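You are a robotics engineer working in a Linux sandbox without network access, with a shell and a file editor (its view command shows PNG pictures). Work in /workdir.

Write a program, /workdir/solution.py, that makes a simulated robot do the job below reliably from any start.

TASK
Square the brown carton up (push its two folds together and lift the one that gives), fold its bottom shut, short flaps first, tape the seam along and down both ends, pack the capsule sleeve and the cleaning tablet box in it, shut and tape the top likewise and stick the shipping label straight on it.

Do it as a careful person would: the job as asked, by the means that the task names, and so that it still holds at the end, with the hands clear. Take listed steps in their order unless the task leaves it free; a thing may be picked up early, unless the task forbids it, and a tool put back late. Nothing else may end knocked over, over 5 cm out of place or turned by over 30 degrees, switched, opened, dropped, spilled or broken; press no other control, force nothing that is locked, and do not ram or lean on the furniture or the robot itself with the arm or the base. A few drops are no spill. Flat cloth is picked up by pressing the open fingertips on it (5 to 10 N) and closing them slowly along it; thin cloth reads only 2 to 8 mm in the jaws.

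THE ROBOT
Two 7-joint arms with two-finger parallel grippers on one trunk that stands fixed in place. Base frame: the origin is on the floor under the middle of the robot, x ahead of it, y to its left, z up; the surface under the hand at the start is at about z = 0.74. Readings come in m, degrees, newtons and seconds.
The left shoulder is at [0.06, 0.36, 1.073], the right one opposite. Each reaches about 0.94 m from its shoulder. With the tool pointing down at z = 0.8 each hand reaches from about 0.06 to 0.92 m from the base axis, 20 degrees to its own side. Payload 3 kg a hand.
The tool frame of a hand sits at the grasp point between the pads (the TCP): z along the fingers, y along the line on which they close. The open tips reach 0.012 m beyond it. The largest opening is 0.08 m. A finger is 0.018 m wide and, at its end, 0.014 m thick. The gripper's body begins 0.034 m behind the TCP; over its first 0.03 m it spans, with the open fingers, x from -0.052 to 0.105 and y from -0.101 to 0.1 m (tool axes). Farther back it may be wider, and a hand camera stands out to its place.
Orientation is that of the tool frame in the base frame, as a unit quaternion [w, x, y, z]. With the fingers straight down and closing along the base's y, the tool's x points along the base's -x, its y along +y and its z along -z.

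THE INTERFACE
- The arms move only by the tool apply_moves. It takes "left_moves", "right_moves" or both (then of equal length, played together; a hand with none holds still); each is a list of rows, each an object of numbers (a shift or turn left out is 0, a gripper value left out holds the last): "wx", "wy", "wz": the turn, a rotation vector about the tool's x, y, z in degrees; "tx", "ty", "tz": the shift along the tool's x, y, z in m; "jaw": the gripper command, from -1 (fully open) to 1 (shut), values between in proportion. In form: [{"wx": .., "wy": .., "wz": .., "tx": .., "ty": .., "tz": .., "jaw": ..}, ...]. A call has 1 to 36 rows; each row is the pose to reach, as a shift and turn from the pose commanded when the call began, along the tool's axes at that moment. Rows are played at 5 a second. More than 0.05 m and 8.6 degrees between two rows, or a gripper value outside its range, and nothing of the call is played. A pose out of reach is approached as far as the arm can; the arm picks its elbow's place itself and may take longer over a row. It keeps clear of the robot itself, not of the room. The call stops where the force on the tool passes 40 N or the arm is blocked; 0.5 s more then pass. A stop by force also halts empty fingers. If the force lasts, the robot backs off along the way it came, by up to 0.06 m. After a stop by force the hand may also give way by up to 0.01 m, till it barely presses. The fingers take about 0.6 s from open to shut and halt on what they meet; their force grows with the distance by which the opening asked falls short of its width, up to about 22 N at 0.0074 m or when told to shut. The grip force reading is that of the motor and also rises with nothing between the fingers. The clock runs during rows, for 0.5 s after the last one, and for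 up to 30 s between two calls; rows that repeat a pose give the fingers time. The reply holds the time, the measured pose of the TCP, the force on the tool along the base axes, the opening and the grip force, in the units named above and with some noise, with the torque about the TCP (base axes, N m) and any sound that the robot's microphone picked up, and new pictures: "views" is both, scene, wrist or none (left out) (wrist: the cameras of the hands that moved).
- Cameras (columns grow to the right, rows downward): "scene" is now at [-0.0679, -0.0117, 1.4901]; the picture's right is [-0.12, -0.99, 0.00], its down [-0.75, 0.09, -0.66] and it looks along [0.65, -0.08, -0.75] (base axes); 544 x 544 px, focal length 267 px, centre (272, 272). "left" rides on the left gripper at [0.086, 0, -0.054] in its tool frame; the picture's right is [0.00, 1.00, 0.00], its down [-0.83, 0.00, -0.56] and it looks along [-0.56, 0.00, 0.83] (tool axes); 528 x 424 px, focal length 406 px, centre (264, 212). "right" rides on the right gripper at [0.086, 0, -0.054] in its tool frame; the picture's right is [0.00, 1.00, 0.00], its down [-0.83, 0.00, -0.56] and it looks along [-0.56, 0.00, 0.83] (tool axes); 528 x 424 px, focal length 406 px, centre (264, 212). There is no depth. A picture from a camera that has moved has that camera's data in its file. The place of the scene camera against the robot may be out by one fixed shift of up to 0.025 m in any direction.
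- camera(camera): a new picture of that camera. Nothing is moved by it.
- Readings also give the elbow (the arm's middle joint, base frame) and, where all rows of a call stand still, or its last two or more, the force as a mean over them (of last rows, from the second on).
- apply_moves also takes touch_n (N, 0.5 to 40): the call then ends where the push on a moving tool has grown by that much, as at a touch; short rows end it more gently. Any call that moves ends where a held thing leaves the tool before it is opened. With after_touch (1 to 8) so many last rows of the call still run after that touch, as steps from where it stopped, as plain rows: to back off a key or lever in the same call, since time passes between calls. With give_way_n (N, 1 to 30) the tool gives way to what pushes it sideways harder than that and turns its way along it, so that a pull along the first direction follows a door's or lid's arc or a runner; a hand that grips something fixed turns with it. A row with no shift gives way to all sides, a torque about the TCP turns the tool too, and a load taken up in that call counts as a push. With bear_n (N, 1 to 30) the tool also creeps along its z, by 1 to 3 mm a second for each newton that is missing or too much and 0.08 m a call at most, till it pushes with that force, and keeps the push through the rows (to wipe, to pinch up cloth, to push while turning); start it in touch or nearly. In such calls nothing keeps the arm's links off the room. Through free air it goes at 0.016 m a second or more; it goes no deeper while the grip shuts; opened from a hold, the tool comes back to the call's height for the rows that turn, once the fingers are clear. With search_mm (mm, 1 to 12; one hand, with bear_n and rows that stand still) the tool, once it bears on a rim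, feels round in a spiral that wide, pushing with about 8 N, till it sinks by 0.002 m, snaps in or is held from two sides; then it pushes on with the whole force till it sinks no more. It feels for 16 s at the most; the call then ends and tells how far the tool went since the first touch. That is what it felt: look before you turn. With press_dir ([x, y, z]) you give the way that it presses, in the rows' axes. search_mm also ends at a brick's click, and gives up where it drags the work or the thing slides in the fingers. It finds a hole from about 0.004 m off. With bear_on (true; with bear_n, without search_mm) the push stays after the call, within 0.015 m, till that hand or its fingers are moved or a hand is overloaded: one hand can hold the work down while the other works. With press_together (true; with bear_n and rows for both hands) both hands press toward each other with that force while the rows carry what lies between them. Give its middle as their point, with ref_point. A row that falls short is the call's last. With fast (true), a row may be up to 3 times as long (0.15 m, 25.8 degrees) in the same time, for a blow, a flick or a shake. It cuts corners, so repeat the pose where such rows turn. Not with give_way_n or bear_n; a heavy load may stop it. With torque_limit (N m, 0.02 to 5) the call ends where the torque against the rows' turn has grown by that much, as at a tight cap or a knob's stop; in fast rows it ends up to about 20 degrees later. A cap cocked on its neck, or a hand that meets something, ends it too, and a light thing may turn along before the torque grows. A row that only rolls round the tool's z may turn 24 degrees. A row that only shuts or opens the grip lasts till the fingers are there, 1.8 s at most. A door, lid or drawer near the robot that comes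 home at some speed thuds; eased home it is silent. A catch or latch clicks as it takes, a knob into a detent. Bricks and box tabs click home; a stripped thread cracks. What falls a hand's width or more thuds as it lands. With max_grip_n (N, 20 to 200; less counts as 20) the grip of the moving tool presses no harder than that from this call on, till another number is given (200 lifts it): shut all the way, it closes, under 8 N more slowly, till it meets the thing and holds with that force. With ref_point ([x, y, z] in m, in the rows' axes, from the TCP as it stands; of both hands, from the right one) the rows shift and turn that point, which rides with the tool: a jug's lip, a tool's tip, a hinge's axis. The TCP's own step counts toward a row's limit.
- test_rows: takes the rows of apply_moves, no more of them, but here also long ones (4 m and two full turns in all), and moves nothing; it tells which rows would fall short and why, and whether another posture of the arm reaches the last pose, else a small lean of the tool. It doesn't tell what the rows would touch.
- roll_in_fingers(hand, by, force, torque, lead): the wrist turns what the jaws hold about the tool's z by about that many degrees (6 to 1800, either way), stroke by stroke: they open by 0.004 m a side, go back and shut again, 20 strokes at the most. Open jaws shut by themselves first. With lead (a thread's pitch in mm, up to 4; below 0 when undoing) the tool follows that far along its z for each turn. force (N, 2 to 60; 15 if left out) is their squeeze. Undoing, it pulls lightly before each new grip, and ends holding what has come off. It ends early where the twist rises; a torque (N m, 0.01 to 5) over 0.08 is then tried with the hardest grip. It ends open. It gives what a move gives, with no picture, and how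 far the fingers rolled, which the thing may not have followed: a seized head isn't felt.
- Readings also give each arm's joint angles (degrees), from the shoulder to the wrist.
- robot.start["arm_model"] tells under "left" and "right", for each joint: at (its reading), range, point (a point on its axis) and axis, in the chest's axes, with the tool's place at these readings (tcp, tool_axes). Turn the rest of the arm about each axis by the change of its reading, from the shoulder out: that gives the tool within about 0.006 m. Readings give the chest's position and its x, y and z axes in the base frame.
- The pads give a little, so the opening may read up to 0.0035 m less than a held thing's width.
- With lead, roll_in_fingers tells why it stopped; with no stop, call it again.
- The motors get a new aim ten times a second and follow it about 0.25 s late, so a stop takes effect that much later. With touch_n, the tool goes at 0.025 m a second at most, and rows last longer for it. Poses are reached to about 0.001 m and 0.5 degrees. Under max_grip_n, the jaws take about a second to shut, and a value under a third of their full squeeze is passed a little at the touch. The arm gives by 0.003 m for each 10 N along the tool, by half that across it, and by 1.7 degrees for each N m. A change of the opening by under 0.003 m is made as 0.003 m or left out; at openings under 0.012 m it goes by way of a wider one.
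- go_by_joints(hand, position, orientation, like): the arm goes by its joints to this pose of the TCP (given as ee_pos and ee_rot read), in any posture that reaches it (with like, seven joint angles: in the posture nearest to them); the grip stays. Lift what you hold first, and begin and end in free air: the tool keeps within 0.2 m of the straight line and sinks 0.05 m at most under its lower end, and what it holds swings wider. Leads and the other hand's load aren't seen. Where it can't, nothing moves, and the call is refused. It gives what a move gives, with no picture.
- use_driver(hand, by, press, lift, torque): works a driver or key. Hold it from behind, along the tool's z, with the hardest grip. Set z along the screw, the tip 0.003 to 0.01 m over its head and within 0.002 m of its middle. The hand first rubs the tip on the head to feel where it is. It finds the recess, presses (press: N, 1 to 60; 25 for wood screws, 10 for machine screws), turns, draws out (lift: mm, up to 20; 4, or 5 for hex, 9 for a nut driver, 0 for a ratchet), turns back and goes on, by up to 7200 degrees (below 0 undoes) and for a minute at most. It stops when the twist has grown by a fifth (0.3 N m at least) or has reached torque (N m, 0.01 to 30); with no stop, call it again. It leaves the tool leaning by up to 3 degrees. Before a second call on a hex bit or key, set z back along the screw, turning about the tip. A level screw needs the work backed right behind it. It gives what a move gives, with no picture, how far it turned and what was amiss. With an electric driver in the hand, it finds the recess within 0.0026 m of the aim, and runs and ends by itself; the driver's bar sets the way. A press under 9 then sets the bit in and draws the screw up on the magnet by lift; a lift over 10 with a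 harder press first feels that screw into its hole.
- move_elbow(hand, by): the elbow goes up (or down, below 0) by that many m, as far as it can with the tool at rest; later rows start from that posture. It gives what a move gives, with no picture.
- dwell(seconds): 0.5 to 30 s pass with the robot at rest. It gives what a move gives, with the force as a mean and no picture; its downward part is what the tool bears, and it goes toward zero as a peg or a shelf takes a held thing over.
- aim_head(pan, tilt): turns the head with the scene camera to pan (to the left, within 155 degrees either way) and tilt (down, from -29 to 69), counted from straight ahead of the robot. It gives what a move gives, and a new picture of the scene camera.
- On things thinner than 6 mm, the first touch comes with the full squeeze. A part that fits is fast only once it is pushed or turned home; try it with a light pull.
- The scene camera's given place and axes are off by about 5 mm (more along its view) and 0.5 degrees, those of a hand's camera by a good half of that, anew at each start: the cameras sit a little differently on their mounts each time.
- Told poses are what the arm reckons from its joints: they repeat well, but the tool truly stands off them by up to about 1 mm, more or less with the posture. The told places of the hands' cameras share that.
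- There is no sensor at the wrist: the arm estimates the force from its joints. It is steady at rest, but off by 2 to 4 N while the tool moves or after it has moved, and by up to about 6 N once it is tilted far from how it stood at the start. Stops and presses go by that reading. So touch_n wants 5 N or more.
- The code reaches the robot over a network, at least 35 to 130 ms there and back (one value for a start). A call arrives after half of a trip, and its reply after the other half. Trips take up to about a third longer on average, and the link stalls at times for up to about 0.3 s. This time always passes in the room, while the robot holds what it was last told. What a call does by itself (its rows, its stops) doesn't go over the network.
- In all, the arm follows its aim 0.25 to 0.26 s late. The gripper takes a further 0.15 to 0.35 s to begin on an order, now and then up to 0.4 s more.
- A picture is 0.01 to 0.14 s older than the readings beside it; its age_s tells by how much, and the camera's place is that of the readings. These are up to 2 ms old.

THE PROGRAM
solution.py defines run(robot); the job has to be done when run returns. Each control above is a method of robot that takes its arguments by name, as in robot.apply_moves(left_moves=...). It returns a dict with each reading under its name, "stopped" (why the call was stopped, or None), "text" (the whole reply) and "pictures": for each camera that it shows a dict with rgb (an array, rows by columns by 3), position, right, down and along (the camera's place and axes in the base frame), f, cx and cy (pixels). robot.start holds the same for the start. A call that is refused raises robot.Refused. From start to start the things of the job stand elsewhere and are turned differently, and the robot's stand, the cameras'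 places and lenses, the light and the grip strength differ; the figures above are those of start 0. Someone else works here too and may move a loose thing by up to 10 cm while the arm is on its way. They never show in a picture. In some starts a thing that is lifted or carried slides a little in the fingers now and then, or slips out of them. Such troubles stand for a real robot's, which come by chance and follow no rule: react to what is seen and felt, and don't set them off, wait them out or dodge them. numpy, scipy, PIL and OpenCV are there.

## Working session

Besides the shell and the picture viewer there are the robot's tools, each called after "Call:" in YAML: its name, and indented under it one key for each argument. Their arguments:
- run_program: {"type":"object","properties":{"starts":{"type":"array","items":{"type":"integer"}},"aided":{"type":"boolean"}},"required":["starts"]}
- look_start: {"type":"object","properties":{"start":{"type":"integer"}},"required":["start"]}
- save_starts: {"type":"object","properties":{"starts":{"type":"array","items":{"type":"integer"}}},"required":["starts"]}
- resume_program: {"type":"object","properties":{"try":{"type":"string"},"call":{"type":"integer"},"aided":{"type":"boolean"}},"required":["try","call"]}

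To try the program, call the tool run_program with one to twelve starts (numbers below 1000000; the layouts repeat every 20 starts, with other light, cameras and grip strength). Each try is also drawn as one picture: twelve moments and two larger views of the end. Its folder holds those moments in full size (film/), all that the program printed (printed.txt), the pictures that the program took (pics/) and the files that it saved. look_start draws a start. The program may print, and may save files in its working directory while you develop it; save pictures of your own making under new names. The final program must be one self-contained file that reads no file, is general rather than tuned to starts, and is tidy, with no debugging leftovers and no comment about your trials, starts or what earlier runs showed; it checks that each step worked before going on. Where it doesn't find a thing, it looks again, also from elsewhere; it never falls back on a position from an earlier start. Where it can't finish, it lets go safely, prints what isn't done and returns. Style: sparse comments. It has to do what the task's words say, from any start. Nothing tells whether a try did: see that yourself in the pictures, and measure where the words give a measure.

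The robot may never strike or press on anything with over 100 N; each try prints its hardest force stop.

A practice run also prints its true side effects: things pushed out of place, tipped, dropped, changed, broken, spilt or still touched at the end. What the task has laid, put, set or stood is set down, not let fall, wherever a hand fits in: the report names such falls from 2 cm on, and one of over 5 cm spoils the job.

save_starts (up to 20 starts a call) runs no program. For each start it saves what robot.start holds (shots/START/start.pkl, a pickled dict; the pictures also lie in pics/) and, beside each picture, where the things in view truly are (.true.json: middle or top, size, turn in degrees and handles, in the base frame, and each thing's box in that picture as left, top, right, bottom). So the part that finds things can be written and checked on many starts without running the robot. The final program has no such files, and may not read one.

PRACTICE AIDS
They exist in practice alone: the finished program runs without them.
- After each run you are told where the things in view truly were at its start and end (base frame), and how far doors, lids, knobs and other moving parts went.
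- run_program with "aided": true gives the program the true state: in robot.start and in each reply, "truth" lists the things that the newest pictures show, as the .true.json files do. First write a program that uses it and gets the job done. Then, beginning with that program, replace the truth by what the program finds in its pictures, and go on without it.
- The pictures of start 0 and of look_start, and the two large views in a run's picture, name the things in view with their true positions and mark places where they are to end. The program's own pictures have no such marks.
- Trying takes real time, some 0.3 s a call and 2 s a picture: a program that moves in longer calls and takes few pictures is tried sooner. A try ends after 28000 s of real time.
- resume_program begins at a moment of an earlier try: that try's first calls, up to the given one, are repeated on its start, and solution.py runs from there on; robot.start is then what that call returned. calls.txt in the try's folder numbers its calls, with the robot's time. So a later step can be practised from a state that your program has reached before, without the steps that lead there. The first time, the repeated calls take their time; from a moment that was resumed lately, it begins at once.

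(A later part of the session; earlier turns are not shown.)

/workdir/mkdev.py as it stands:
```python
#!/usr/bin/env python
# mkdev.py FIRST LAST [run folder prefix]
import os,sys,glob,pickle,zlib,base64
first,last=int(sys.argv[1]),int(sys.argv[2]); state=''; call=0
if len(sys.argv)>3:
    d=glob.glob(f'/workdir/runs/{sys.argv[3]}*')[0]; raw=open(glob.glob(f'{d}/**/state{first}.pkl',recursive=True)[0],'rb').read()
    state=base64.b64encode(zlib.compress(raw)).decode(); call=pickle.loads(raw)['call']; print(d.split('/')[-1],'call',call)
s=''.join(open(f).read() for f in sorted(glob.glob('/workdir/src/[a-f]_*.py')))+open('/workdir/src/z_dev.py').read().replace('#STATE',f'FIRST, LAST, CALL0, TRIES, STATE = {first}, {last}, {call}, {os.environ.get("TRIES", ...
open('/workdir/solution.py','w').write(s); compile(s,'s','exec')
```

Call:
resume_program:
  try: "134_start602"
  call: 230
  aided: true

```text
start 602: the program ran to its end; ended at 650 s after 32 calls; force stops 0; side effects: cleaning tablet box was let fall 3 cm into its place; picture: runs/135_start602/film.png
truly, at the start (base frame, m): brown carton middle [0.399, -0.198, 0.742], turned -83.0 degrees; capsule sleeve middle [0.585, -0.047, 0.76], turned -64.0 degrees; brown carton inside top [0.355, -0.203, 0.813], turned -83.0 degrees; cleaning tablet box middle [0.607, -0.299, 0.757], turned 63.0 degrees; shipping label middle [0.427, 0.176, 0.815], turned -120.0 degrees; brown carton back wall middle [0.416, -0.336, 0.751], turned to 178.0 degrees (shut 90.0, open 0.0); brown carton back top flap middle [0.501, -0.326, 0.751], turned to 0.0 degrees (shut 90.0, open 0.0); brown carton back bottom flap middle [0.33, -0.347, 0.751], turned to 0.0 degrees (shut 90.0, open 0.0); label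 feeder middle [0.449, 0.163, 0.777], turned -120.0 degrees; red tape gun middle [0.455, -0.5, 0.769], turned -1.0 degrees; brown carton front top flap middle [0.485, -0.187, 0.742], turned to 0.0 degrees (shut 90.0, open 0.0); brown carton left wall middle [0.395, -0.168, 0.748], turned to 2.0 degrees (shut 90.0, open 0.0); brown carton left top flap middle [0.477, -0.158, 0.748], turned to 0.0 degrees (shut 90.0, open 0.0); brown carton front bottom flap middle [0.313, -0.208, 0.742], turned to 0.0 degrees (shut 90.0, open 0.0); brown carton left bottom flap middle [0.313, -0.178, 0.748], turned to 0.0 degrees (shut 90.0, open 0.0); long dark post middle [0.565, 0.305, 0.832], turned -90.0 degrees
truly, at the end (base frame, m): brown carton middle [0.531, -0.152, 0.792], turned -86.0 degrees; capsule sleeve middle [0.489, -0.157, 0.767], turned 90.0 degrees; brown carton inside top [0.459, -0.157, 0.748], turned -86.0 degrees; cleaning tablet box middle [0.432, -0.147, 0.765], turned -90.0 degrees; shipping label middle [0.427, 0.176, 0.815], turned -120.0 degrees; brown carton left top flap middle [0.453, -0.058, 0.875], turned to -0.0 degrees (shut 90.0, open 0.0); brown carton back top flap middle [0.356, -0.17, 0.859], turned to -63.6 degrees (shut 90.0, open 0.0); brown carton right top flap middle [0.466, -0.262, 0.875], turned to -0.6 degrees (shut 90.0, open 0.0); red tape gun middle [0.456, -0.499, 0.769], turned -1.0 degrees; brown carton front top flap middle [0.562, -0.15, 0.859], turned to -62.7 degrees (shut 90.0, open 0.0); brown carton back wall middle [0.388, -0.168, 0.792], turned to 92.7 degrees (shut 90.0, open 0.0); brown carton right wall middle [0.465, -0.262, 0.792], turned to 87.3 degrees (shut 90.0, open 0.0); brown carton left wall middle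 [0.453, -0.058, 0.792], turned to 87.3 degrees (shut 90.0, open 0.0); brown carton left bottom flap middle [0.456, -0.094, 0.746], turned to 90.0 degrees (shut 90.0, open 0.0); brown carton back bottom flap middle [0.423, -0.166, 0.742], turned to 90.3 degrees (shut 90.0, open 0.0); folded orange t-shirt middle [0.472, -0.735, 0.791], turned -90.0 degrees
truly, parts that move: brown carton back wall turns from 90 (shut) to 0 (open) degrees: 178 at the start, 47.6 to 178 on the way, 92.7 at the end; brown carton back top flap turns from 90 (shut) to 0 (open) degrees: 0 at the start, -111.9 to 2.3 on the way, -63.6 at the end; brown carton back bottom flap turns from 90 (shut) to 0 (open) degrees: 0 at the start, 0 to 90.4 on the way, 90.3 at the end; brown carton front top flap turns from 90 (shut) to 0 (open) degrees: 0 at the start, -110.4 to 1.7 on the way, -62.7 at the end; brown carton left wall turns from 90 (shut) to 0 (open) degrees: 2 at the start, 2 to 132.4 on the way, 87.3 at the end; brown carton left top flap turns from 90 (shut) to 0 (open) degrees: 0 at the start, 0 to 0 on the way, -0 at the end; brown carton front bottom flap turns from 90 (shut) to 0 (open) degrees: 0 at the start, 0 to 90.4 on the way, 90.3 at the end; brown carton left bottom flap turns from 90 (shut) to 0 (open) degrees: 0 at the start, 0 to 149.8 on the way, 90 at the end
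10 pack the capsule sleeve t0 c230
  cap 0.641 0.141 [-149.4] m0.94 err 0 -0 0.6 
  take left [ 0.64  0.14 30.56] 28 14 0.0273 
  confirm cap [1 2 0] 0.9406
  grip 0.0380 17.5000
  SLID 242 cap [42.  1. 45.] [51.  0. 32.] 92.0 16
  car 0.460 -0.160 [  4.8   0.  -64. ] m0.85 err 1 -0 1.2 bb90 bt-64 bw93 lb90 lt-0 lw87
11 pack the tablet box t607 c247
  tab 0.699 -0.561 [89.2] m0.99 err -1 0 -0.8 
  take right [ 0.7  -0.56 89.16] 28 0 0.0014 
  confirm tab [0.75 0.75 0.75] 0.9739
  grip 0.0440 22.8000
  car 0.461 -0.161 [  4.7   0.  -64. ] m0.78 err 1 -1 1.0 bb90 bt-64 bw93 lb90 lt-0 lw87
END 12
```

```bash
cd /workdir && ./mkdev.py 0 16 && wc -l solution.py src/*.py
```

```text
  1880 solution.py
    95 src/a_base.py
   212 src/b_motion.py
   306 src/c_vision.py
   175 src/d_poses.py
   310 src/e_plan.py
   609 src/f_job.py
     9 src/g_run.py
   173 src/z_dev.py
  3769 total
```

Call:
run_program:
  starts: [610,611,612,613,614,615,616,617,618,619]
  aided: true

```text
start 610: the program ran to its end; ended at 921 s after 357 calls; force stops 0; side effects: none; picture: runs/136_start610/film.png
truly, at the start (base frame, m): capsule sleeve middle [0.54, 0.107, 0.76], turned -180.0 degrees; brown carton inside top [0.4, -0.05, 0.813], turned -90.0 degrees; cleaning tablet box middle [0.628, -0.133, 0.757], turned -94.0 degrees; shipping label middle [0.595, 0.21, 0.815], turned -90.0 degrees; label feeder middle [0.621, 0.21, 0.777], turned -90.0 degrees; long dark post middle [0.615, 0.405, 0.832], turned -90.0 degrees; brown carton back wall middle [0.445, -0.19, 0.751], turned to 178.0 degrees (shut 90.0, open 0.0); brown carton back top flap middle [0.531, -0.19, 0.751], turned to 0.0 degrees (shut 90.0, open 0.0); long dark post middle [0.615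, 0.455, 0.832], turned -90.0 degrees; red tape gun middle [0.509, -0.426, 0.769], turned 10.0 degrees; brown carton back bottom flap middle [0.359, -0.19, 0.751], turned to 0.0 degrees (shut 90.0, open 0.0); brass thumb nut middle [0.535, 0.41, 0.75], turned -90.0 degrees; short pale post middle [0.615, 0.505, 0.818], turned -90.0 degrees; brown carton front top flap middle [0.531, -0.05, 0.742], turned to 0.0 degrees (shut 90.0, open 0.0); brown carton left top flap middle [0.527, -0.02, 0.748], turned to 0.0 degrees (shut 90.0, open 0.0); brass thumb nut middle [0.535, 0.465, 0.75], turned -90.0 degrees
truly, at the end (base frame, m): brown carton middle [0.489, -0.062, 0.792], turned -88.0 degrees; shipping label middle [0.443, -0.059, 0.845], turned 3.0 degrees; long dark post middle [0.615, 0.405, 0.832], turned -90.0 degrees; red tape gun middle [0.513, -0.428, 0.769], turned 10.0 degrees; long dark post middle [0.615, 0.455, 0.832], turned -90.0 degrees; folded orange t-shirt middle [0.522, -0.635, 0.791], turned -90.0 degrees; brass thumb nut middle [0.535, 0.41, 0.75], turned -90.0 degrees; pale shelf middle [0.42, 0.52, 0.745], turned -90.0 degrees; brass thumb nut middle [0.535, 0.465, 0.75], turned -90.0 degrees; folded orange t-shirt middle [0.522, -0.64, 0.771], turned -89.0 degrees; short pale post middle [0.615, 0.505, 0.818], turned -90.0 degrees; folded orange t-shirt middle [0.521, -0.634, 0.75], turned -91.0 degrees; short pale post middle [0.615, 0.555, 0.818], turned -90.0 degrees; brown carton right top flap middle [0.419, -0.13, 0.839], turned to 90.0 degrees (shut 90.0, open 0.0); brown carton right wall middle [0.42, -0.166, 0.792], turned to 89.8 degrees (shut 90.0, open 0.0); label feeder middle [0.621, 0.21, 0.777], turned -90.0 degrees
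truly, parts that move: brown carton back wall turns from 90 (shut) to 0 (open) degrees: 178 at the start, 47.8 to 178 on the way, 90.2 at the end; brown carton back top flap turns from 90 (shut) to 0 (open) degrees: 0 at the start, -112.1 to 90.3 on the way, 90.3 at the end; brown carton back bottom flap turns from 90 (shut) to 0 (open) degrees: 0 at the start, 0 to 90.4 on the way, 90 at the end; brown carton front top flap turns from 90 (shut) to 0 (open) degrees: 0 at the start, -112.2 to 90.3 on the way, 90.3 at the end; brown carton left top flap turns from 90 (shut) to 0 (open) degrees: 0 at the start, 0 to 135.9 on the way, 90 at the end; brown carton left wall turns from 90 (shut) to 0 (open) degrees: 2 at the start, 2 to 132.2 on the way, 89.8 at the end; brown carton right bottom flap turns from 90 (shut) to 0 (open) degrees: -0 at the start, -0 to 93 on the way, 89.8 at the end; brown carton front bottom flap turns from 90 (shut) to 0 (open) degrees: 0 at the start, 0 to 90.4 on the way, 90 at the end
END 16

start 611: the program ran to its end; ended at 927 s after 358 calls; force stops 1, the hardest at 40 N; side effects: cleaning tablet box was let fall 3 cm into its place; picture: runs/136_start611/film.png
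truly, at the start (base frame, m): capsule sleeve middle [0.482, 0.165, 0.76], turned -106.0 degrees; brown carton inside top [0.4, -0.1, 0.813], turned -90.0 degrees; cleaning tablet box middle [0.633, -0.168, 0.757], turned 64.0 degrees; shipping label middle [0.595, 0.16, 0.815], turned -90.0 degrees; label feeder middle [0.621, 0.16, 0.777], turned -90.0 degrees; long dark post middle [0.615, 0.355, 0.832], turned -90.0 degrees; brown carton back top flap middle [0.531, -0.24, 0.751], turned to 0.0 degrees (shut 90.0, open 0.0); brown carton back wall middle [0.445, -0.24, 0.751], turned to 178.0 degrees (shut 90.0, open 0.0); long dark post middle [0.615, 0.405, 0.832], turned -90.0 degrees; red tape gun middle [0.509, -0.476, 0.769], turned 10.0 degrees; brown carton back bottom flap middle [0.359, -0.24, 0.751], turned to 0.0 degrees (shut 90.0, open 0.0); brown carton left top flap middle [0.527, -0.07, 0.748], turned to 0.0 degrees (shut 90.0, open 0.0); brass thumb nut middle [0.535, 0.36, 0.75], turned -90.0 degrees; brown carton front top flap middle [0.531, -0.1, 0.742], turned to 0.0 degrees (shut 90.0, open 0.0); brown carton left wall middle [0.445, -0.07, 0.748], turned to 2.0 degrees (shut 90.0, open 0.0); short pale post middle [0.615, 0.455, 0.818], turned -90.0 degrees
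truly, at the end (base frame, m): brown carton middle [0.491, -0.135, 0.792], turned -92.0 degrees; shipping label middle [0.447, -0.133, 0.845], turned -2.0 degrees; long dark post middle [0.615, 0.355, 0.832], turned -90.0 degrees; long dark post middle [0.615, 0.405, 0.832], turned -90.0 degrees; red tape gun middle [0.513, -0.475, 0.769], turned 11.0 degrees; pale shelf middle [0.42, 0.47, 0.745], turned -90.0 degrees; brown carton right top flap middle [0.416, -0.198, 0.839], turned to 90.0 degrees (shut 90.0, open 0.0); brown carton right wall middle [0.415, -0.234, 0.792], turned to 89.8 degrees (shut 90.0, open 0.0); short pale post middle [0.615, 0.455, 0.818], turned -90.0 degrees; short pale post middle [0.615, 0.505, 0.818], turned -90.0 degrees; folded orange t-shirt middle [0.522, -0.685, 0.791], turned -90.0 degrees; post rack middle [0.615, 0.43, 0.758], turned -90.0 degrees; folded orange t-shirt middle [0.522, -0.69, 0.771], turned -89.0 degrees; brown carton back top flap middle [0.383, -0.131, 0.843], turned to 90.3 degrees (shut 90.0, open 0.0); small carafe middle [0.445, 0.615, 0.774], turned -90.0 degrees; brown carton front top flap middle [0.455, -0.134, 0.843], turned to 90.3 degrees (shut 90.0, open 0.0)
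truly, parts that move: brown carton back top flap turns from 90 (shut) to 0 (open) degrees: 0 at the start, -111.8 to 90.3 on the way, 90.3 at the end; brown carton back wall turns from 90 (shut) to 0 (open) degrees: 178 at the start, 47.3 to 178 on the way, 90.2 at the end; brown carton back bottom flap turns from 90 (shut) to 0 (open) degrees: 0 at the start, 0 to 90.4 on the way, 90 at the end; brown carton left top flap turns from 90 (shut) to 0 (open) degrees: 0 at the start, 0 to 135.8 on the way, 90 at the end; brown carton front top flap turns from 90 (shut) to 0 (open) degrees: 0 at the start, -112.1 to 90.3 on the way, 90.3 at the end; brown carton left wall turns from 90 (shut) to 0 (open) degrees: 2 at the start, 2 to 132.7 on the way, 89.8 at the end; brown carton front bottom flap turns from 90 (shut) to 0 (open) degrees: 0 at the start, 0 to 90.4 on the way, 90 at the end; brown carton left bottom flap turns from 90 (shut) to 0 (open) degrees: 0 at the start, 0 to 151 on the way, 89.7 at the end
  ! 54 stopped in row 22 (left hand): the force on the tool passed its limit at 40 N (the readings are from
END 16

start 612: the program ran to its end; ended at 898 s after 350 calls; force stops 0; side effects: cleaning tablet box was let fall 3 cm into its place; picture: runs/136_start612/film.png
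truly, at the start (base frame, m): capsule sleeve middle [0.693, -0.049, 0.76], turned -76.0 degrees; brown carton inside top [0.447, 0.013, 0.813], turned -80.0 degrees; cleaning tablet box middle [0.695, -0.269, 0.757], turned 94.0 degrees; shipping label middle [0.661, 0.229, 0.815], turned -123.0 degrees; label feeder middle [0.683, 0.214, 0.777], turned -123.0 degrees; brown carton right wall middle [0.52, -0.147, 0.744], turned to 2.0 degrees (shut 90.0, open 0.0); long dark post middle [0.665, 0.405, 0.832], turned -90.0 degrees; brown carton back wall middle [0.515, -0.118, 0.751], turned to 178.0 degrees (shut 90.0, open 0.0); red tape gun middle [0.616, -0.435, 0.769], turned -1.0 degrees; brown carton right top flap middle [0.601, -0.133, 0.744], turned to -0.0 degrees (shut 90.0, open 0.0); brown carton back bottom flap middle [0.43, -0.132, 0.751], turned to 0.0 degrees (shut 90.0, open 0.0); brown carton back top flap middle [0.6, -0.103, 0.751], turned to 0.0 degrees (shut 90.0, open 0.0); long dark post middle [0.665, 0.455, 0.832], turned -90.0 degrees; brown carton left top flap middle [0.567, 0.064, 0.748], turned to 0.0 degrees (shut 90.0, open 0.0); brass thumb nut middle [0.585, 0.41, 0.75], turned -90.0 degrees; brown carton front top flap middle [0.576, 0.035, 0.742], turned to 0.0 degrees (shut 90.0, open 0.0)
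truly, at the end (base frame, m): brown carton middle [0.501, -0.09, 0.792], turned -89.0 degrees; shipping label middle [0.46, -0.094, 0.845], turned -179.0 degrees; pale shelf middle [0.47, 0.52, 0.745], turned -90.0 degrees; long dark post middle [0.665, 0.405, 0.832], turned -90.0 degrees; folded orange t-shirt middle [0.572, -0.635, 0.791], turned -90.0 degrees; brass thumb nut middle [0.585, 0.41, 0.75], turned -90.0 degrees; long dark post middle [0.665, 0.455, 0.832], turned -90.0 degrees; brown carton right top flap middle [0.43, -0.158, 0.839], turned to 90.0 degrees (shut 90.0, open 0.0); brown carton right wall middle [0.431, -0.193, 0.792], turned to 89.8 degrees (shut 90.0, open 0.0); brass thumb nut middle [0.585, 0.465, 0.75], turned -90.0 degrees; folded orange t-shirt middle [0.572, -0.64, 0.771], turned -89.0 degrees; red tape gun middle [0.622, -0.434, 0.769], turned -1.0 degrees; folded orange t-shirt middle [0.571, -0.633, 0.75], turned -91.0 degrees; short pale post middle [0.665, 0.505, 0.818], turned -90.0 degrees; short pale post middle [0.665, 0.555, 0.818], turned -90.0 degrees; brown carton back top flap middle [0.393, -0.092, 0.843], turned to 90.2 degrees (shut 90.0, open 0.0)
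truly, parts that move: brown carton right wall turns from 90 (shut) to 0 (open) degrees: 2 at the start, 2 to 89.9 on the way, 89.8 at the end; brown carton back wall turns from 90 (shut) to 0 (open) degrees: 178 at the start, 48 to 178 on the way, 90.2 at the end; brown carton right top flap turns from 90 (shut) to 0 (open) degrees: -0 at the start, -1.2 to 90 on the way, 90 at the end; brown carton back bottom flap turns from 90 (shut) to 0 (open) degrees: 0 at the start, 0 to 90.4 on the way, 90 at the end; brown carton back top flap turns from 90 (shut) to 0 (open) degrees: 0 at the start, -111.8 to 90.3 on the way, 90.2 at the end; brown carton left top flap turns from 90 (shut) to 0 (open) degrees: 0 at the start, 0 to 135.9 on the way, 90 at the end; brown carton front top flap turns from 90 (shut) to 0 (open) degrees: 0 at the start, -111 to 90.3 on the way, 90.3 at the end; brown carton left wall turns from 90 (shut) to 0 (open) degrees: 2 at the start, 2 to 132 on the way, 89.8 at the end
END 16

start 613: the program ran to its end; ended at 971 s after 379 calls; force stops 1, the hardest at 40 N; side effects: none; picture: runs/136_start613/film.png
truly, at the start (base frame, m): capsule sleeve middle [0.613, -0.055, 0.76], turned -119.0 degrees; brown carton inside top [0.347, -0.037, 0.813], turned -100.0 degrees; cleaning tablet box middle [0.622, -0.233, 0.757], turned -96.0 degrees; shipping label middle [0.516, 0.185, 0.815], turned -80.0 degrees; long dark post middle [0.565, 0.355, 0.832], turned -90.0 degrees; label feeder middle [0.542, 0.19, 0.777], turned -80.0 degrees; long dark post middle [0.565, 0.405, 0.832], turned -90.0 degrees; brown carton back top flap middle [0.451, -0.198, 0.751], turned to 0.0 degrees (shut 90.0, open 0.0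); brown carton back wall middle [0.366, -0.182, 0.751], turned to 178.0 degrees (shut 90.0, open 0.0); short pale post middle [0.565, 0.455, 0.818], turned -90.0 degrees; brown carton front top flap middle [0.476, -0.06, 0.742], turned to 0.0 degrees (shut 90.0, open 0.0); brown carton back bottom flap middle [0.281, -0.167, 0.751], turned to 0.0 degrees (shut 90.0, open 0.0); red tape gun middle [0.429, -0.45, 0.769], turned 16.0 degrees; brass thumb nut middle [0.485, 0.36, 0.75], turned -90.0 degrees; brown carton left top flap middle [0.478, -0.03, 0.748], turned to 0.0 degrees (shut 90.0, open 0.0); brown carton left wall middle [0.397, -0.015, 0.748], turned to 2.0 degrees (shut 90.0, open 0.0)
truly, at the end (base frame, m): brown carton middle [0.514, -0.143, 0.792], turned -91.0 degrees; shipping label middle [0.47, -0.147, 0.845], turned 0.0 degrees; long dark post middle [0.565, 0.355, 0.832], turned -90.0 degrees; long dark post middle [0.565, 0.405, 0.832], turned -90.0 degrees; red tape gun middle [0.433, -0.452, 0.769], turned 17.0 degrees; short pale post middle [0.565, 0.455, 0.818], turned -90.0 degrees; brass thumb nut middle [0.485, 0.36, 0.75], turned -90.0 degrees; brass thumb nut middle [0.485, 0.415, 0.75], turned -90.0 degrees; pale shelf middle [0.37, 0.47, 0.745], turned -90.0 degrees; brown carton right top flap middle [0.441, -0.208, 0.839], turned to 90.0 degrees (shut 90.0, open 0.0); short pale post middle [0.565, 0.505, 0.818], turned -90.0 degrees; brown carton right wall middle [0.441, -0.244, 0.792], turned to 89.8 degrees (shut 90.0, open 0.0); folded orange t-shirt middle [0.472, -0.685, 0.791], turned -90.0 degrees; post rack middle [0.565, 0.43, 0.758], turned -90.0 degrees; label feeder middle [0.542, 0.19, 0.777], turned -80.0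 degrees; folded orange t-shirt middle [0.472, -0.69, 0.771], turned -89.0 degrees
truly, parts that move: brown carton back top flap turns from 90 (shut) to 0 (open) degrees: 0 at the start, -111.2 to 90.4 on the way, 90.3 at the end; brown carton back wall turns from 90 (shut) to 0 (open) degrees: 178 at the start, 47.3 to 178 on the way, 90.2 at the end; brown carton front top flap turns from 90 (shut) to 0 (open) degrees: 0 at the start, -112.8 to 90.3 on the way, 90.3 at the end; brown carton back bottom flap turns from 90 (shut) to 0 (open) degrees: 0 at the start, -0.8 to 90.4 on the way, 90 at the end; brown carton left top flap turns from 90 (shut) to 0 (open) degrees: 0 at the start, 0 to 135.1 on the way, 90 at the end; brown carton left wall turns from 90 (shut) to 0 (open) degrees: 2 at the start, 2 to 132.7 on the way, 89.8 at the end; brown carton right top flap turns from 90 (shut) to 0 (open) degrees: -0 at the start, -0.9 to 90 on the way, 90 at the end; brown carton right wall turns from 90 (shut) to 0 (open) degrees: 2 at the start, 2 to 89.8 on the way, 89.8 at the end
  ! 78 stopped in row 23 (right hand): the force on the tool passed its limit at 40 N (the readings are fro
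END 16

start 614: the program ran to its end; ended at 911 s after 357 calls; force stops 0; side effects: capsule sleeve was let fall 2 cm into its place; cleaning tablet box was let fall 3 cm into its place; picture: runs/136_start614/film.png
truly, at the start (base frame, m): capsule sleeve middle [0.65, -0.02, 0.76], turned -87.0 degrees; brown carton inside top [0.4, -0.05, 0.813], turned -90.0 degrees; cleaning tablet box middle [0.61, -0.207, 0.757], turned 77.0 degrees; shipping label middle [0.595, 0.21, 0.815], turned -90.0 degrees; label feeder middle [0.621, 0.21, 0.777], turned -90.0 degrees; long dark post middle [0.615, 0.405, 0.832], turned -90.0 degrees; brown carton back top flap middle [0.531, -0.19, 0.751], turned to 0.0 degrees (shut 90.0, open 0.0); red tape gun middle [0.509, -0.426, 0.769], turned 10.0 degrees; brown carton back wall middle [0.445, -0.19, 0.751], turned to 178.0 degrees (shut 90.0, open 0.0); long dark post middle [0.615, 0.455, 0.832], turned -90.0 degrees; brown carton back bottom flap middle [0.359, -0.19, 0.751], turned to 0.0 degrees (shut 90.0, open 0.0); brown carton front top flap middle [0.531, -0.05, 0.742], turned to 0.0 degrees (shut 90.0, open 0.0); short pale post middle [0.615, 0.505, 0.818], turned -90.0 degrees; brown carton left top flap middle [0.527, -0.02, 0.748], turned to 0.0 degrees (shut 90.0, open 0.0); post rack middle [0.615, 0.48, 0.758], turned -90.0 degrees; brass thumb nut middle [0.535, 0.465, 0.75], turned -90.0 degrees
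truly, at the end (base frame, m): brown carton middle [0.496, -0.09, 0.792], turned -94.0 degrees; shipping label middle [0.455, -0.085, 0.845], turned -4.0 degrees; long dark post middle [0.615, 0.405, 0.832], turned -90.0 degrees; red tape gun middle [0.511, -0.424, 0.769], turned 11.0 degrees; long dark post middle [0.615, 0.455, 0.832], turned -90.0 degrees; folded orange t-shirt middle [0.522, -0.635, 0.791], turned -90.0 degrees; pale shelf middle [0.42, 0.52, 0.745], turned -90.0 degrees; brass thumb nut middle [0.535, 0.465, 0.75], turned -90.0 degrees; folded orange t-shirt middle [0.522, -0.64, 0.771], turned -89.0 degrees; short pale post middle [0.615, 0.505, 0.818], turned -90.0 degrees; brown carton right top flap middle [0.42, -0.151, 0.839], turned to 90.0 degrees (shut 90.0, open 0.0); folded orange t-shirt middle [0.521, -0.633, 0.75], turned -91.0 degrees; brown carton right wall middle [0.417, -0.186, 0.792], turned to 89.8 degrees (shut 90.0, open 0.0); short pale post middle [0.615, 0.555, 0.818], turned -90.0 degrees; label feeder middle [0.621, 0.21, 0.777], turned -90.0 degrees; post rack middle [0.615, 0.48, 0.758], turned -90.0 degrees
truly, parts that move: brown carton back top flap turns from 90 (shut) to 0 (open) degrees: 0 at the start, -110.9 to 90.3 on the way, 90.3 at the end; brown carton back wall turns from 90 (shut) to 0 (open) degrees: 178 at the start, 47.9 to 178 on the way, 90.2 at the end; brown carton back bottom flap turns from 90 (shut) to 0 (open) degrees: 0 at the start, -0.1 to 90.3 on the way, 90 at the end; brown carton front top flap turns from 90 (shut) to 0 (open) degrees: 0 at the start, -110.8 to 90.3 on the way, 90.3 at the end; brown carton left top flap turns from 90 (shut) to 0 (open) degrees: 0 at the start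, 0 to 133.7 on the way, 90 at the end; brown carton left wall turns from 90 (shut) to 0 (open) degrees: 2 at the start, 2 to 132.1 on the way, 89.8 at the end; brown carton left bottom flap turns from 90 (shut) to 0 (open) degrees: 0 at the start, 0 to 147.5 on the way, 89.7 at the end; brown carton right wall turns from 90 (shut) to 0 (open) degrees: 2 at the start, 2 to 89.9 on the way, 89.8 at the end
END 16

start 615: the program ran to its end; ended at 959 s after 380 calls; force stops 0; side effects: cleaning tablet box was let fall 2 cm into its place; picture: runs/136_start615/film.png
truly, at the start (base frame, m): capsule sleeve middle [0.592, -0.025, 0.76], turned -98.0 degrees; brown carton inside top [0.351, -0.081, 0.813], turned -100.0 degrees; cleaning tablet box middle [0.608, -0.246, 0.757], turned 132.0 degrees; shipping label middle [0.494, 0.165, 0.815], turned -65.0 degrees; label feeder middle [0.518, 0.176, 0.777], turned -65.0 degrees; red tape gun middle [0.436, -0.408, 0.769], turned 2.0 degrees; long dark post middle [0.565, 0.405, 0.832], turned -90.0 degrees; brown carton back top flap middle [0.455, -0.242, 0.751], turned to 0.0 degrees (shut 90.0, open 0.0); long dark post middle [0.565, 0.455, 0.832], turned -90.0 degrees; leaflet middle [0.79, -0.16, 0.873], turned -87.0 degrees; brown carton back wall middle [0.37, -0.227, 0.751], turned to 178.0 degrees (shut 90.0, open 0.0); brass thumb nut middle [0.485, 0.41, 0.75], turned -90.0 degrees; brown carton left top flap middle [0.481, -0.074, 0.748], turned to 0.0 degrees (shut 90.0, open 0.0); short pale post middle [0.565, 0.505, 0.818], turned -90.0 degrees; post rack middle [0.565, 0.48, 0.758], turned -90.0 degrees; brown carton back bottom flap middle [0.285, -0.212, 0.751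], turned to 0.0 degrees (shut 90.0, open 0.0)
truly, at the end (base frame, m): brown carton middle [0.5, -0.153, 0.792], turned -90.0 degrees; shipping label middle [0.457, -0.159, 0.845], turned 1.0 degrees; long dark post middle [0.565, 0.405, 0.832], turned -90.0 degrees; long dark post middle [0.565, 0.455, 0.832], turned -90.0 degrees; red tape gun middle [0.439, -0.406, 0.769], turned 2.0 degrees; brown carton right top flap middle [0.429, -0.22, 0.839], turned to 90.0 degrees (shut 90.0, open 0.0); brass thumb nut middle [0.485, 0.41, 0.75], turned -90.0 degrees; folded orange t-shirt middle [0.471, -0.635, 0.791], turned -90.0 degrees; brown carton right wall middle [0.429, -0.256, 0.792], turned to 89.8 degrees (shut 90.0, open 0.0); short pale post middle [0.565, 0.505, 0.818], turned -90.0 degrees; brass thumb nut middle [0.485, 0.465, 0.75], turned -90.0 degrees; folded orange t-shirt middle [0.472, -0.64, 0.771], turned -89.0 degrees; pale shelf middle [0.37, 0.52, 0.745], turned -90.0 degrees; label feeder middle [0.518, 0.176, 0.777], turned -65.0 degrees; folded orange t-shirt middle [0.47, -0.633, 0.75], turned -91.0 degrees; short pale post middle [0.565, 0.555, 0.818], turned -90.0 degrees
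truly, parts that move: brown carton back top flap turns from 90 (shut) to 0 (open) degrees: 0 at the start, -111.4 to 90.3 on the way, 90.3 at the end; brown carton back wall turns from 90 (shut) to 0 (open) degrees: 178 at the start, 47.3 to 178 on the way, 90.2 at the end; brown carton left top flap turns from 90 (shut) to 0 (open) degrees: 0 at the start, 0 to 135.9 on the way, 90 at the end; brown carton back bottom flap turns from 90 (shut) to 0 (open) degrees: 0 at the start, 0 to 90.3 on the way, 90 at the end; brown carton right wall turns from 90 (shut) to 0 (open) degrees: 2 at the start, 2 to 89.9 on the way, 89.8 at the end; brown carton right bottom flap turns from 90 (shut) to 0 (open) degrees: -0 at the start, -0 to 94.1 on the way, 89.8 at the end; brown carton right top flap turns from 90 (shut) to 0 (open) degrees: -0 at the start, -0.8 to 90 on the way, 90 at the end; brown carton front top flap turns from 90 (shut) to 0 (open) degrees: 0 at the start, -111 to 90.3 on the way, 90.3 at the end
END 16

start 616: the program ran to its end; ended at 916 s after 364 calls; force stops 0; side effects: cleaning tablet box was let fall 2 cm into its place; picture: runs/136_start616/film.png
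truly, at the start (base frame, m): brown carton middle [0.503, 0.011, 0.742], turned -110.0 degrees; capsule sleeve middle [0.713, 0.102, 0.76], turned 95.0 degrees; brown carton inside top [0.461, 0.026, 0.813], turned -110.0 degrees; cleaning tablet box middle [0.661, -0.162, 0.757], turned -107.0 degrees; shipping label middle [0.593, 0.273, 0.815], turned -94.0 degrees; red tape gun middle [0.551, -0.324, 0.769], turned -9.0 degrees; brown carton back top flap middle [0.536, -0.15, 0.751], turned to 0.0 degrees (shut 90.0, open 0.0); brown carton back wall middle [0.455, -0.121, 0.751], turned to 178.0 degrees (shut 90.0, open 0.0); label feeder middle [0.619, 0.272, 0.777], turned -94.0 degrees; brown carton back bottom flap middle [0.374, -0.092, 0.751], turned to 0.0 degrees (shut 90.0, open 0.0); long dark post middle [0.665, 0.455, 0.832], turned -90.0 degrees; brown carton left bottom flap middle [0.435, 0.067, 0.748], turned to 0.0 degrees (shut 90.0, open 0.0); brown carton front top flap middle [0.584, -0.019, 0.742], turned to 0.0 degrees (shut 90.0, open 0.0); brass thumb nut middle [0.585, 0.46, 0.75], turned -90.0 degrees; brown carton front bottom flap middle [0.421, 0.04, 0.742], turned to 0.0 degrees (shut 90.0, open 0.0); brown carton left wall middle [0.513, 0.039, 0.748], turned to 2.0 degrees (shut 90.0, open 0.0)
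truly, at the end (base frame, m): brown carton middle [0.492, -0.051, 0.792], turned -96.0 degrees; shipping label middle [0.45, -0.054, 0.845], turned -6.0 degrees; folded orange t-shirt middle [0.572, -0.585, 0.791], turned -90.0 degrees; folded orange t-shirt middle [0.572, -0.59, 0.771], turned -89.0 degrees; long dark post middle [0.665, 0.455, 0.832], turned -90.0 degrees; red tape gun middle [0.555, -0.323, 0.769], turned -9.0 degrees; label feeder middle [0.619, 0.272, 0.777], turned -94.0 degrees; folded orange t-shirt middle [0.571, -0.583, 0.75], turned -91.0 degrees; brass thumb nut middle [0.585, 0.46, 0.75], turned -90.0 degrees; pale shelf middle [0.47, 0.57, 0.745], turned -90.0 degrees; brass thumb nut middle [0.585, 0.515, 0.75], turned -90.0 degrees; brown carton left top flap middle [0.428, 0.022, 0.839], turned to 90.0 degrees (shut 90.0, open 0.0); brown carton left wall middle [0.431, 0.057, 0.792], turned to 89.8 degrees (shut 90.0, open 0.0); brown carton right wall middle [0.411, -0.145, 0.792], turned to 89.8 degrees (shut 90.0, open 0.0); brown carton right top flap middle [0.414, -0.11, 0.839], turned to 90.0 degrees (shut 90.0, open 0.0); short pale post middle [0.665, 0.555, 0.818], turned -90.0 degrees
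truly, parts that move: brown carton back top flap turns from 90 (shut) to 0 (open) degrees: 0 at the start, -112.4 to 90.3 on the way, 90.3 at the end; brown carton back wall turns from 90 (shut) to 0 (open) degrees: 178 at the start, 47 to 178 on the way, 90.2 at the end; brown carton back bottom flap turns from 90 (shut) to 0 (open) degrees: 0 at the start, -0.3 to 90.4 on the way, 90 at the end; brown carton left bottom flap turns from 90 (shut) to 0 (open) degrees: 0 at the start, 0 to 149.2 on the way, 89.7 at the end; brown carton front top flap turns from 90 (shut) to 0 (open) degrees: 0 at the start, -112.1 to 90.3 on the way, 90.3 at the end; brown carton front bottom flap turns from 90 (shut) to 0 (open) degrees: 0 at the start, -0.2 to 90.4 on the way, 90 at the end; brown carton left wall turns from 90 (shut) to 0 (open) degrees: 2 at the start, 2 to 133 on the way, 89.8 at the end; brown carton right top flap turns from 90 (shut) to 0 (open) degrees: -0 at the start, -0 to 90 on the way, 90 at the end
END 16

start 617: the program ran to its end; ended at 1497 s after 606 calls; force stops 0; side effects: capsule sleeve was let fall 2 cm into its place; cleaning tablet box was let fall 3 cm into its place; picture: runs/136_start617/film.png
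truly, at the start (base frame, m): capsule sleeve middle [0.513, 0.145, 0.76], turned -5.0 degrees; brown carton inside top [0.38, -0.058, 0.813], turned -89.0 degrees; cleaning tablet box middle [0.627, -0.128, 0.757], turned -57.0 degrees; shipping label middle [0.696, 0.254, 0.815], turned -62.0 degrees; red tape gun middle [0.583, -0.387, 0.769], turned -3.0 degrees; brown carton back top flap middle [0.514, -0.195, 0.751], turned to 0.0 degrees (shut 90.0, open 0.0); label feeder middle [0.719, 0.267, 0.777], turned -62.0 degrees; long dark post middle [0.615, 0.455, 0.832], turned -90.0 degrees; brown carton back wall middle [0.428, -0.197, 0.751], turned to 178.0 degrees (shut 90.0, open 0.0); leaflet middle [0.807, -0.064, 0.873], turned -95.0 degrees; folded orange t-shirt middle [0.522, -0.585, 0.791], turned -90.0 degrees; long dark post middle [0.615, 0.505, 0.832], turned -90.0 degrees; folded orange t-shirt middle [0.522, -0.59, 0.771], turned -89.0 degrees; folded orange t-shirt middle [0.521, -0.583, 0.75], turned -91.0 degrees; brown carton back bottom flap middle [0.341, -0.199, 0.751], turned to 0.0 degrees (shut 90.0, open 0.0); brown carton left top flap middle [0.506, -0.025, 0.748], turned to 0.0 degrees (shut 90.0, open 0.0)
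truly, at the end (base frame, m): brown carton middle [0.5, -0.096, 0.792], turned -89.0 degrees; shipping label middle [0.458, -0.109, 0.845], turned -179.0 degrees; folded orange t-shirt middle [0.525, -0.59, 0.791], turned -88.0 degrees; long dark post middle [0.615, 0.455, 0.832], turned -90.0 degrees; folded orange t-shirt middle [0.522, -0.59, 0.771], turned -88.0 degrees; long dark post middle [0.615, 0.505, 0.832], turned -90.0 degrees; folded orange t-shirt middle [0.521, -0.584, 0.75], turned -91.0 degrees; brown carton right top flap middle [0.43, -0.164, 0.839], turned to 90.0 degrees (shut 90.0, open 0.0); brown carton right wall middle [0.431, -0.2, 0.792], turned to 89.8 degrees (shut 90.0, open 0.0); pale shelf middle [0.42, 0.57, 0.745], turned -90.0 degrees; red tape gun middle [0.6, -0.389, 0.769], turned -3.0 degrees; short pale post middle [0.615, 0.555, 0.818], turned -90.0 degrees; post rack middle [0.615, 0.53, 0.758], turned -90.0 degrees; brown carton back top flap middle [0.392, -0.099, 0.843], turned to 90.3 degrees (shut 90.0, open 0.0); short pale post middle [0.615, 0.605, 0.818], turned -90.0 degrees; brown carton front top flap middle [0.465, -0.097, 0.843], turned to 90.3 degrees (shut 90.0, open 0.0)
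truly, parts that move: brown carton back top flap turns from 90 (shut) to 0 (open) degrees: 0 at the start, -112 to 90.3 on the way, 90.3 at the end; brown carton back wall turns from 90 (shut) to 0 (open) degrees: 178 at the start, 47.6 to 178 on the way, 90.2 at the end; brown carton back bottom flap turns from 90 (shut) to 0 (open) degrees: 0 at the start, 0 to 90.4 on the way, 90 at the end; brown carton left top flap turns from 90 (shut) to 0 (open) degrees: 0 at the start, 0 to 135.6 on the way, 90 at the end; brown carton left bottom flap turns from 90 (shut) to 0 (open) degrees: 0 at the start, 0 to 148.3 on the way, 89.7 at the end; brown carton left wall turns from 90 (shut) to 0 (open) degrees: 2 at the start, 2 to 132.4 on the way, 89.8 at the end; brown carton front top flap turns from 90 (shut) to 0 (open) degrees: 0 at the start, -111.1 to 90.3 on the way, 90.3 at the end; brown carton right wall turns from 90 (shut) to 0 (open) degrees: 2 at the start, 2 to 89.9 on the way, 89.8 at the end
  ! 135 heard: thud
  ! 135 stopped in row 8 (right hand): the held thing left the tool; the commanded pose is now the measured 
Trouble in the step 'tape the bottom': the arm was stopped: stopped in row 8 (right hand): the held thing left the tool; the commanded pose is now the measured one
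  TROUBLE c135 ['tape', 'take_gun', 'move', 'move_all', 'play', 'take']
  MOVED gun calls 167 168 t425 [ 0.563 -0.411  0.771] [ 0.493 -0.33   0.769] tcp 0.05>0.05
  MOVED gun calls 184 185 t475 [ 0.491 -0.331  0.767] [ 0.632 -0.164  0.918] tcp 0.13>0.14
  MOVED gun calls 185 186 t483 [ 0.632 -0.164  0.918] [ 0.681 -0.394  0.952] tcp 0.14>0.14
  ! 187 stopped in row 5 (right hand): the held thing left the tool; the commanded pose is now the measured 
  MOVED gun calls 186 187 t484 [ 0.681 -0.394  0.952] [ 0.605 -0.37   0.768] tcp 0.14>0.25
Trouble in the step 'tape the bottom': the arm was stopped: stopped in row 5 (right hand): the held thing left the tool; the commanded pose is now the measured one
  TROUBLE c188 ['recover', 'fetch_gun', 'right_gun', 'creep', 'play', 'take']
  MOVED gun calls 223 224 t571 [ 0.604 -0.371  0.767] [ 0.78  -0.334  0.923] tcp 0.13>0.14
  MOVED gun calls 224 225 t580 [ 0.78  -0.334  0.923] [ 0.69  -0.392  0.948] tcp 0.14>0.14
  MOVED gun calls 226 227 t586 [ 0.681 -0.393  0.954] [ 0.597 -0.388  0.769] tcp 0.14>0.14
  ! 423 heard: thud
  ! 423 stopped in row 9 (right hand): the held thing left the tool; the commanded pose is now the measured 
  SLID 423 gun [-36.  17.  12.] [-53. -48. 285.] 26.0 90
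Trouble in the step 'tape the top': the arm was stopped: stopped in row 9 (right hand): the held thing left the tool; the commanded pose is now the measured one
  TROUBLE c423 ['tape', 'move', 'move_all', 'play', 'take']
  MOVED gun calls 466 467 t1179 [ 0.468 -0.317  0.789] [ 0.485 -0.353  0.794] tcp 0.04>0.04
  MOVED gun calls 468 469 t1183 [ 0.486 -0.357  0.788] [ 0.492 -0.38   0.769] tcp 0.05>0.10
  MOVED gun calls 486 487 t1235 [ 0.492 -0.38   0.769] [ 0.598 -0.389  0.769] tcp 0.05>0.05
END 16

start 618: the program ran to its end; ended at 901 s after 349 calls; force stops 0; side effects: capsule sleeve was let fall 2 cm into its place; picture: runs/136_start618/film.png
truly, at the start (base frame, m): brown carton middle [0.48, -0.129, 0.742], turned -84.0 degrees; capsule sleeve middle [0.475, 0.128, 0.76], turned 164.0 degrees; brown carton inside top [0.435, -0.134, 0.813], turned -84.0 degrees; cleaning tablet box middle [0.711, -0.261, 0.757], turned 133.0 degrees; shipping label middle [0.664, 0.19, 0.815], turned -90.0 degrees; brown carton back top flap middle [0.581, -0.259, 0.751], turned to 0.0 degrees (shut 90.0, open 0.0); brown carton back wall middle [0.495, -0.268, 0.751], turned to 178.0 degrees (shut 90.0, open 0.0); brown carton back bottom flap middle [0.409, -0.277, 0.751], turned to 0.0 degrees (shut 90.0, open 0.0); brown carton front top flap middle [0.566, -0.119, 0.742], turned to 0.0 degrees (shut 90.0, open 0.0); long dark post middle [0.665, 0.355, 0.832], turned -90.0 degrees; brown carton left top flap middle [0.558, -0.09, 0.748], turned to 0.0 degrees (shut 90.0, open 0.0); label feeder middle [0.69, 0.19, 0.777], turned -90.0 degrees; brown carton left wall middle [0.477, -0.099, 0.748], turned to 2.0 degrees (shut 90.0,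 open 0.0); brown carton front bottom flap middle [0.394, -0.138, 0.742], turned to 0.0 degrees (shut 90.0, open 0.0); red tape gun middle [0.602, -0.477, 0.769], turned -1.0 degrees; brown carton left bottom flap middle [0.395, -0.108, 0.748], turned to 0.0 degrees (shut 90.0, open 0.0)
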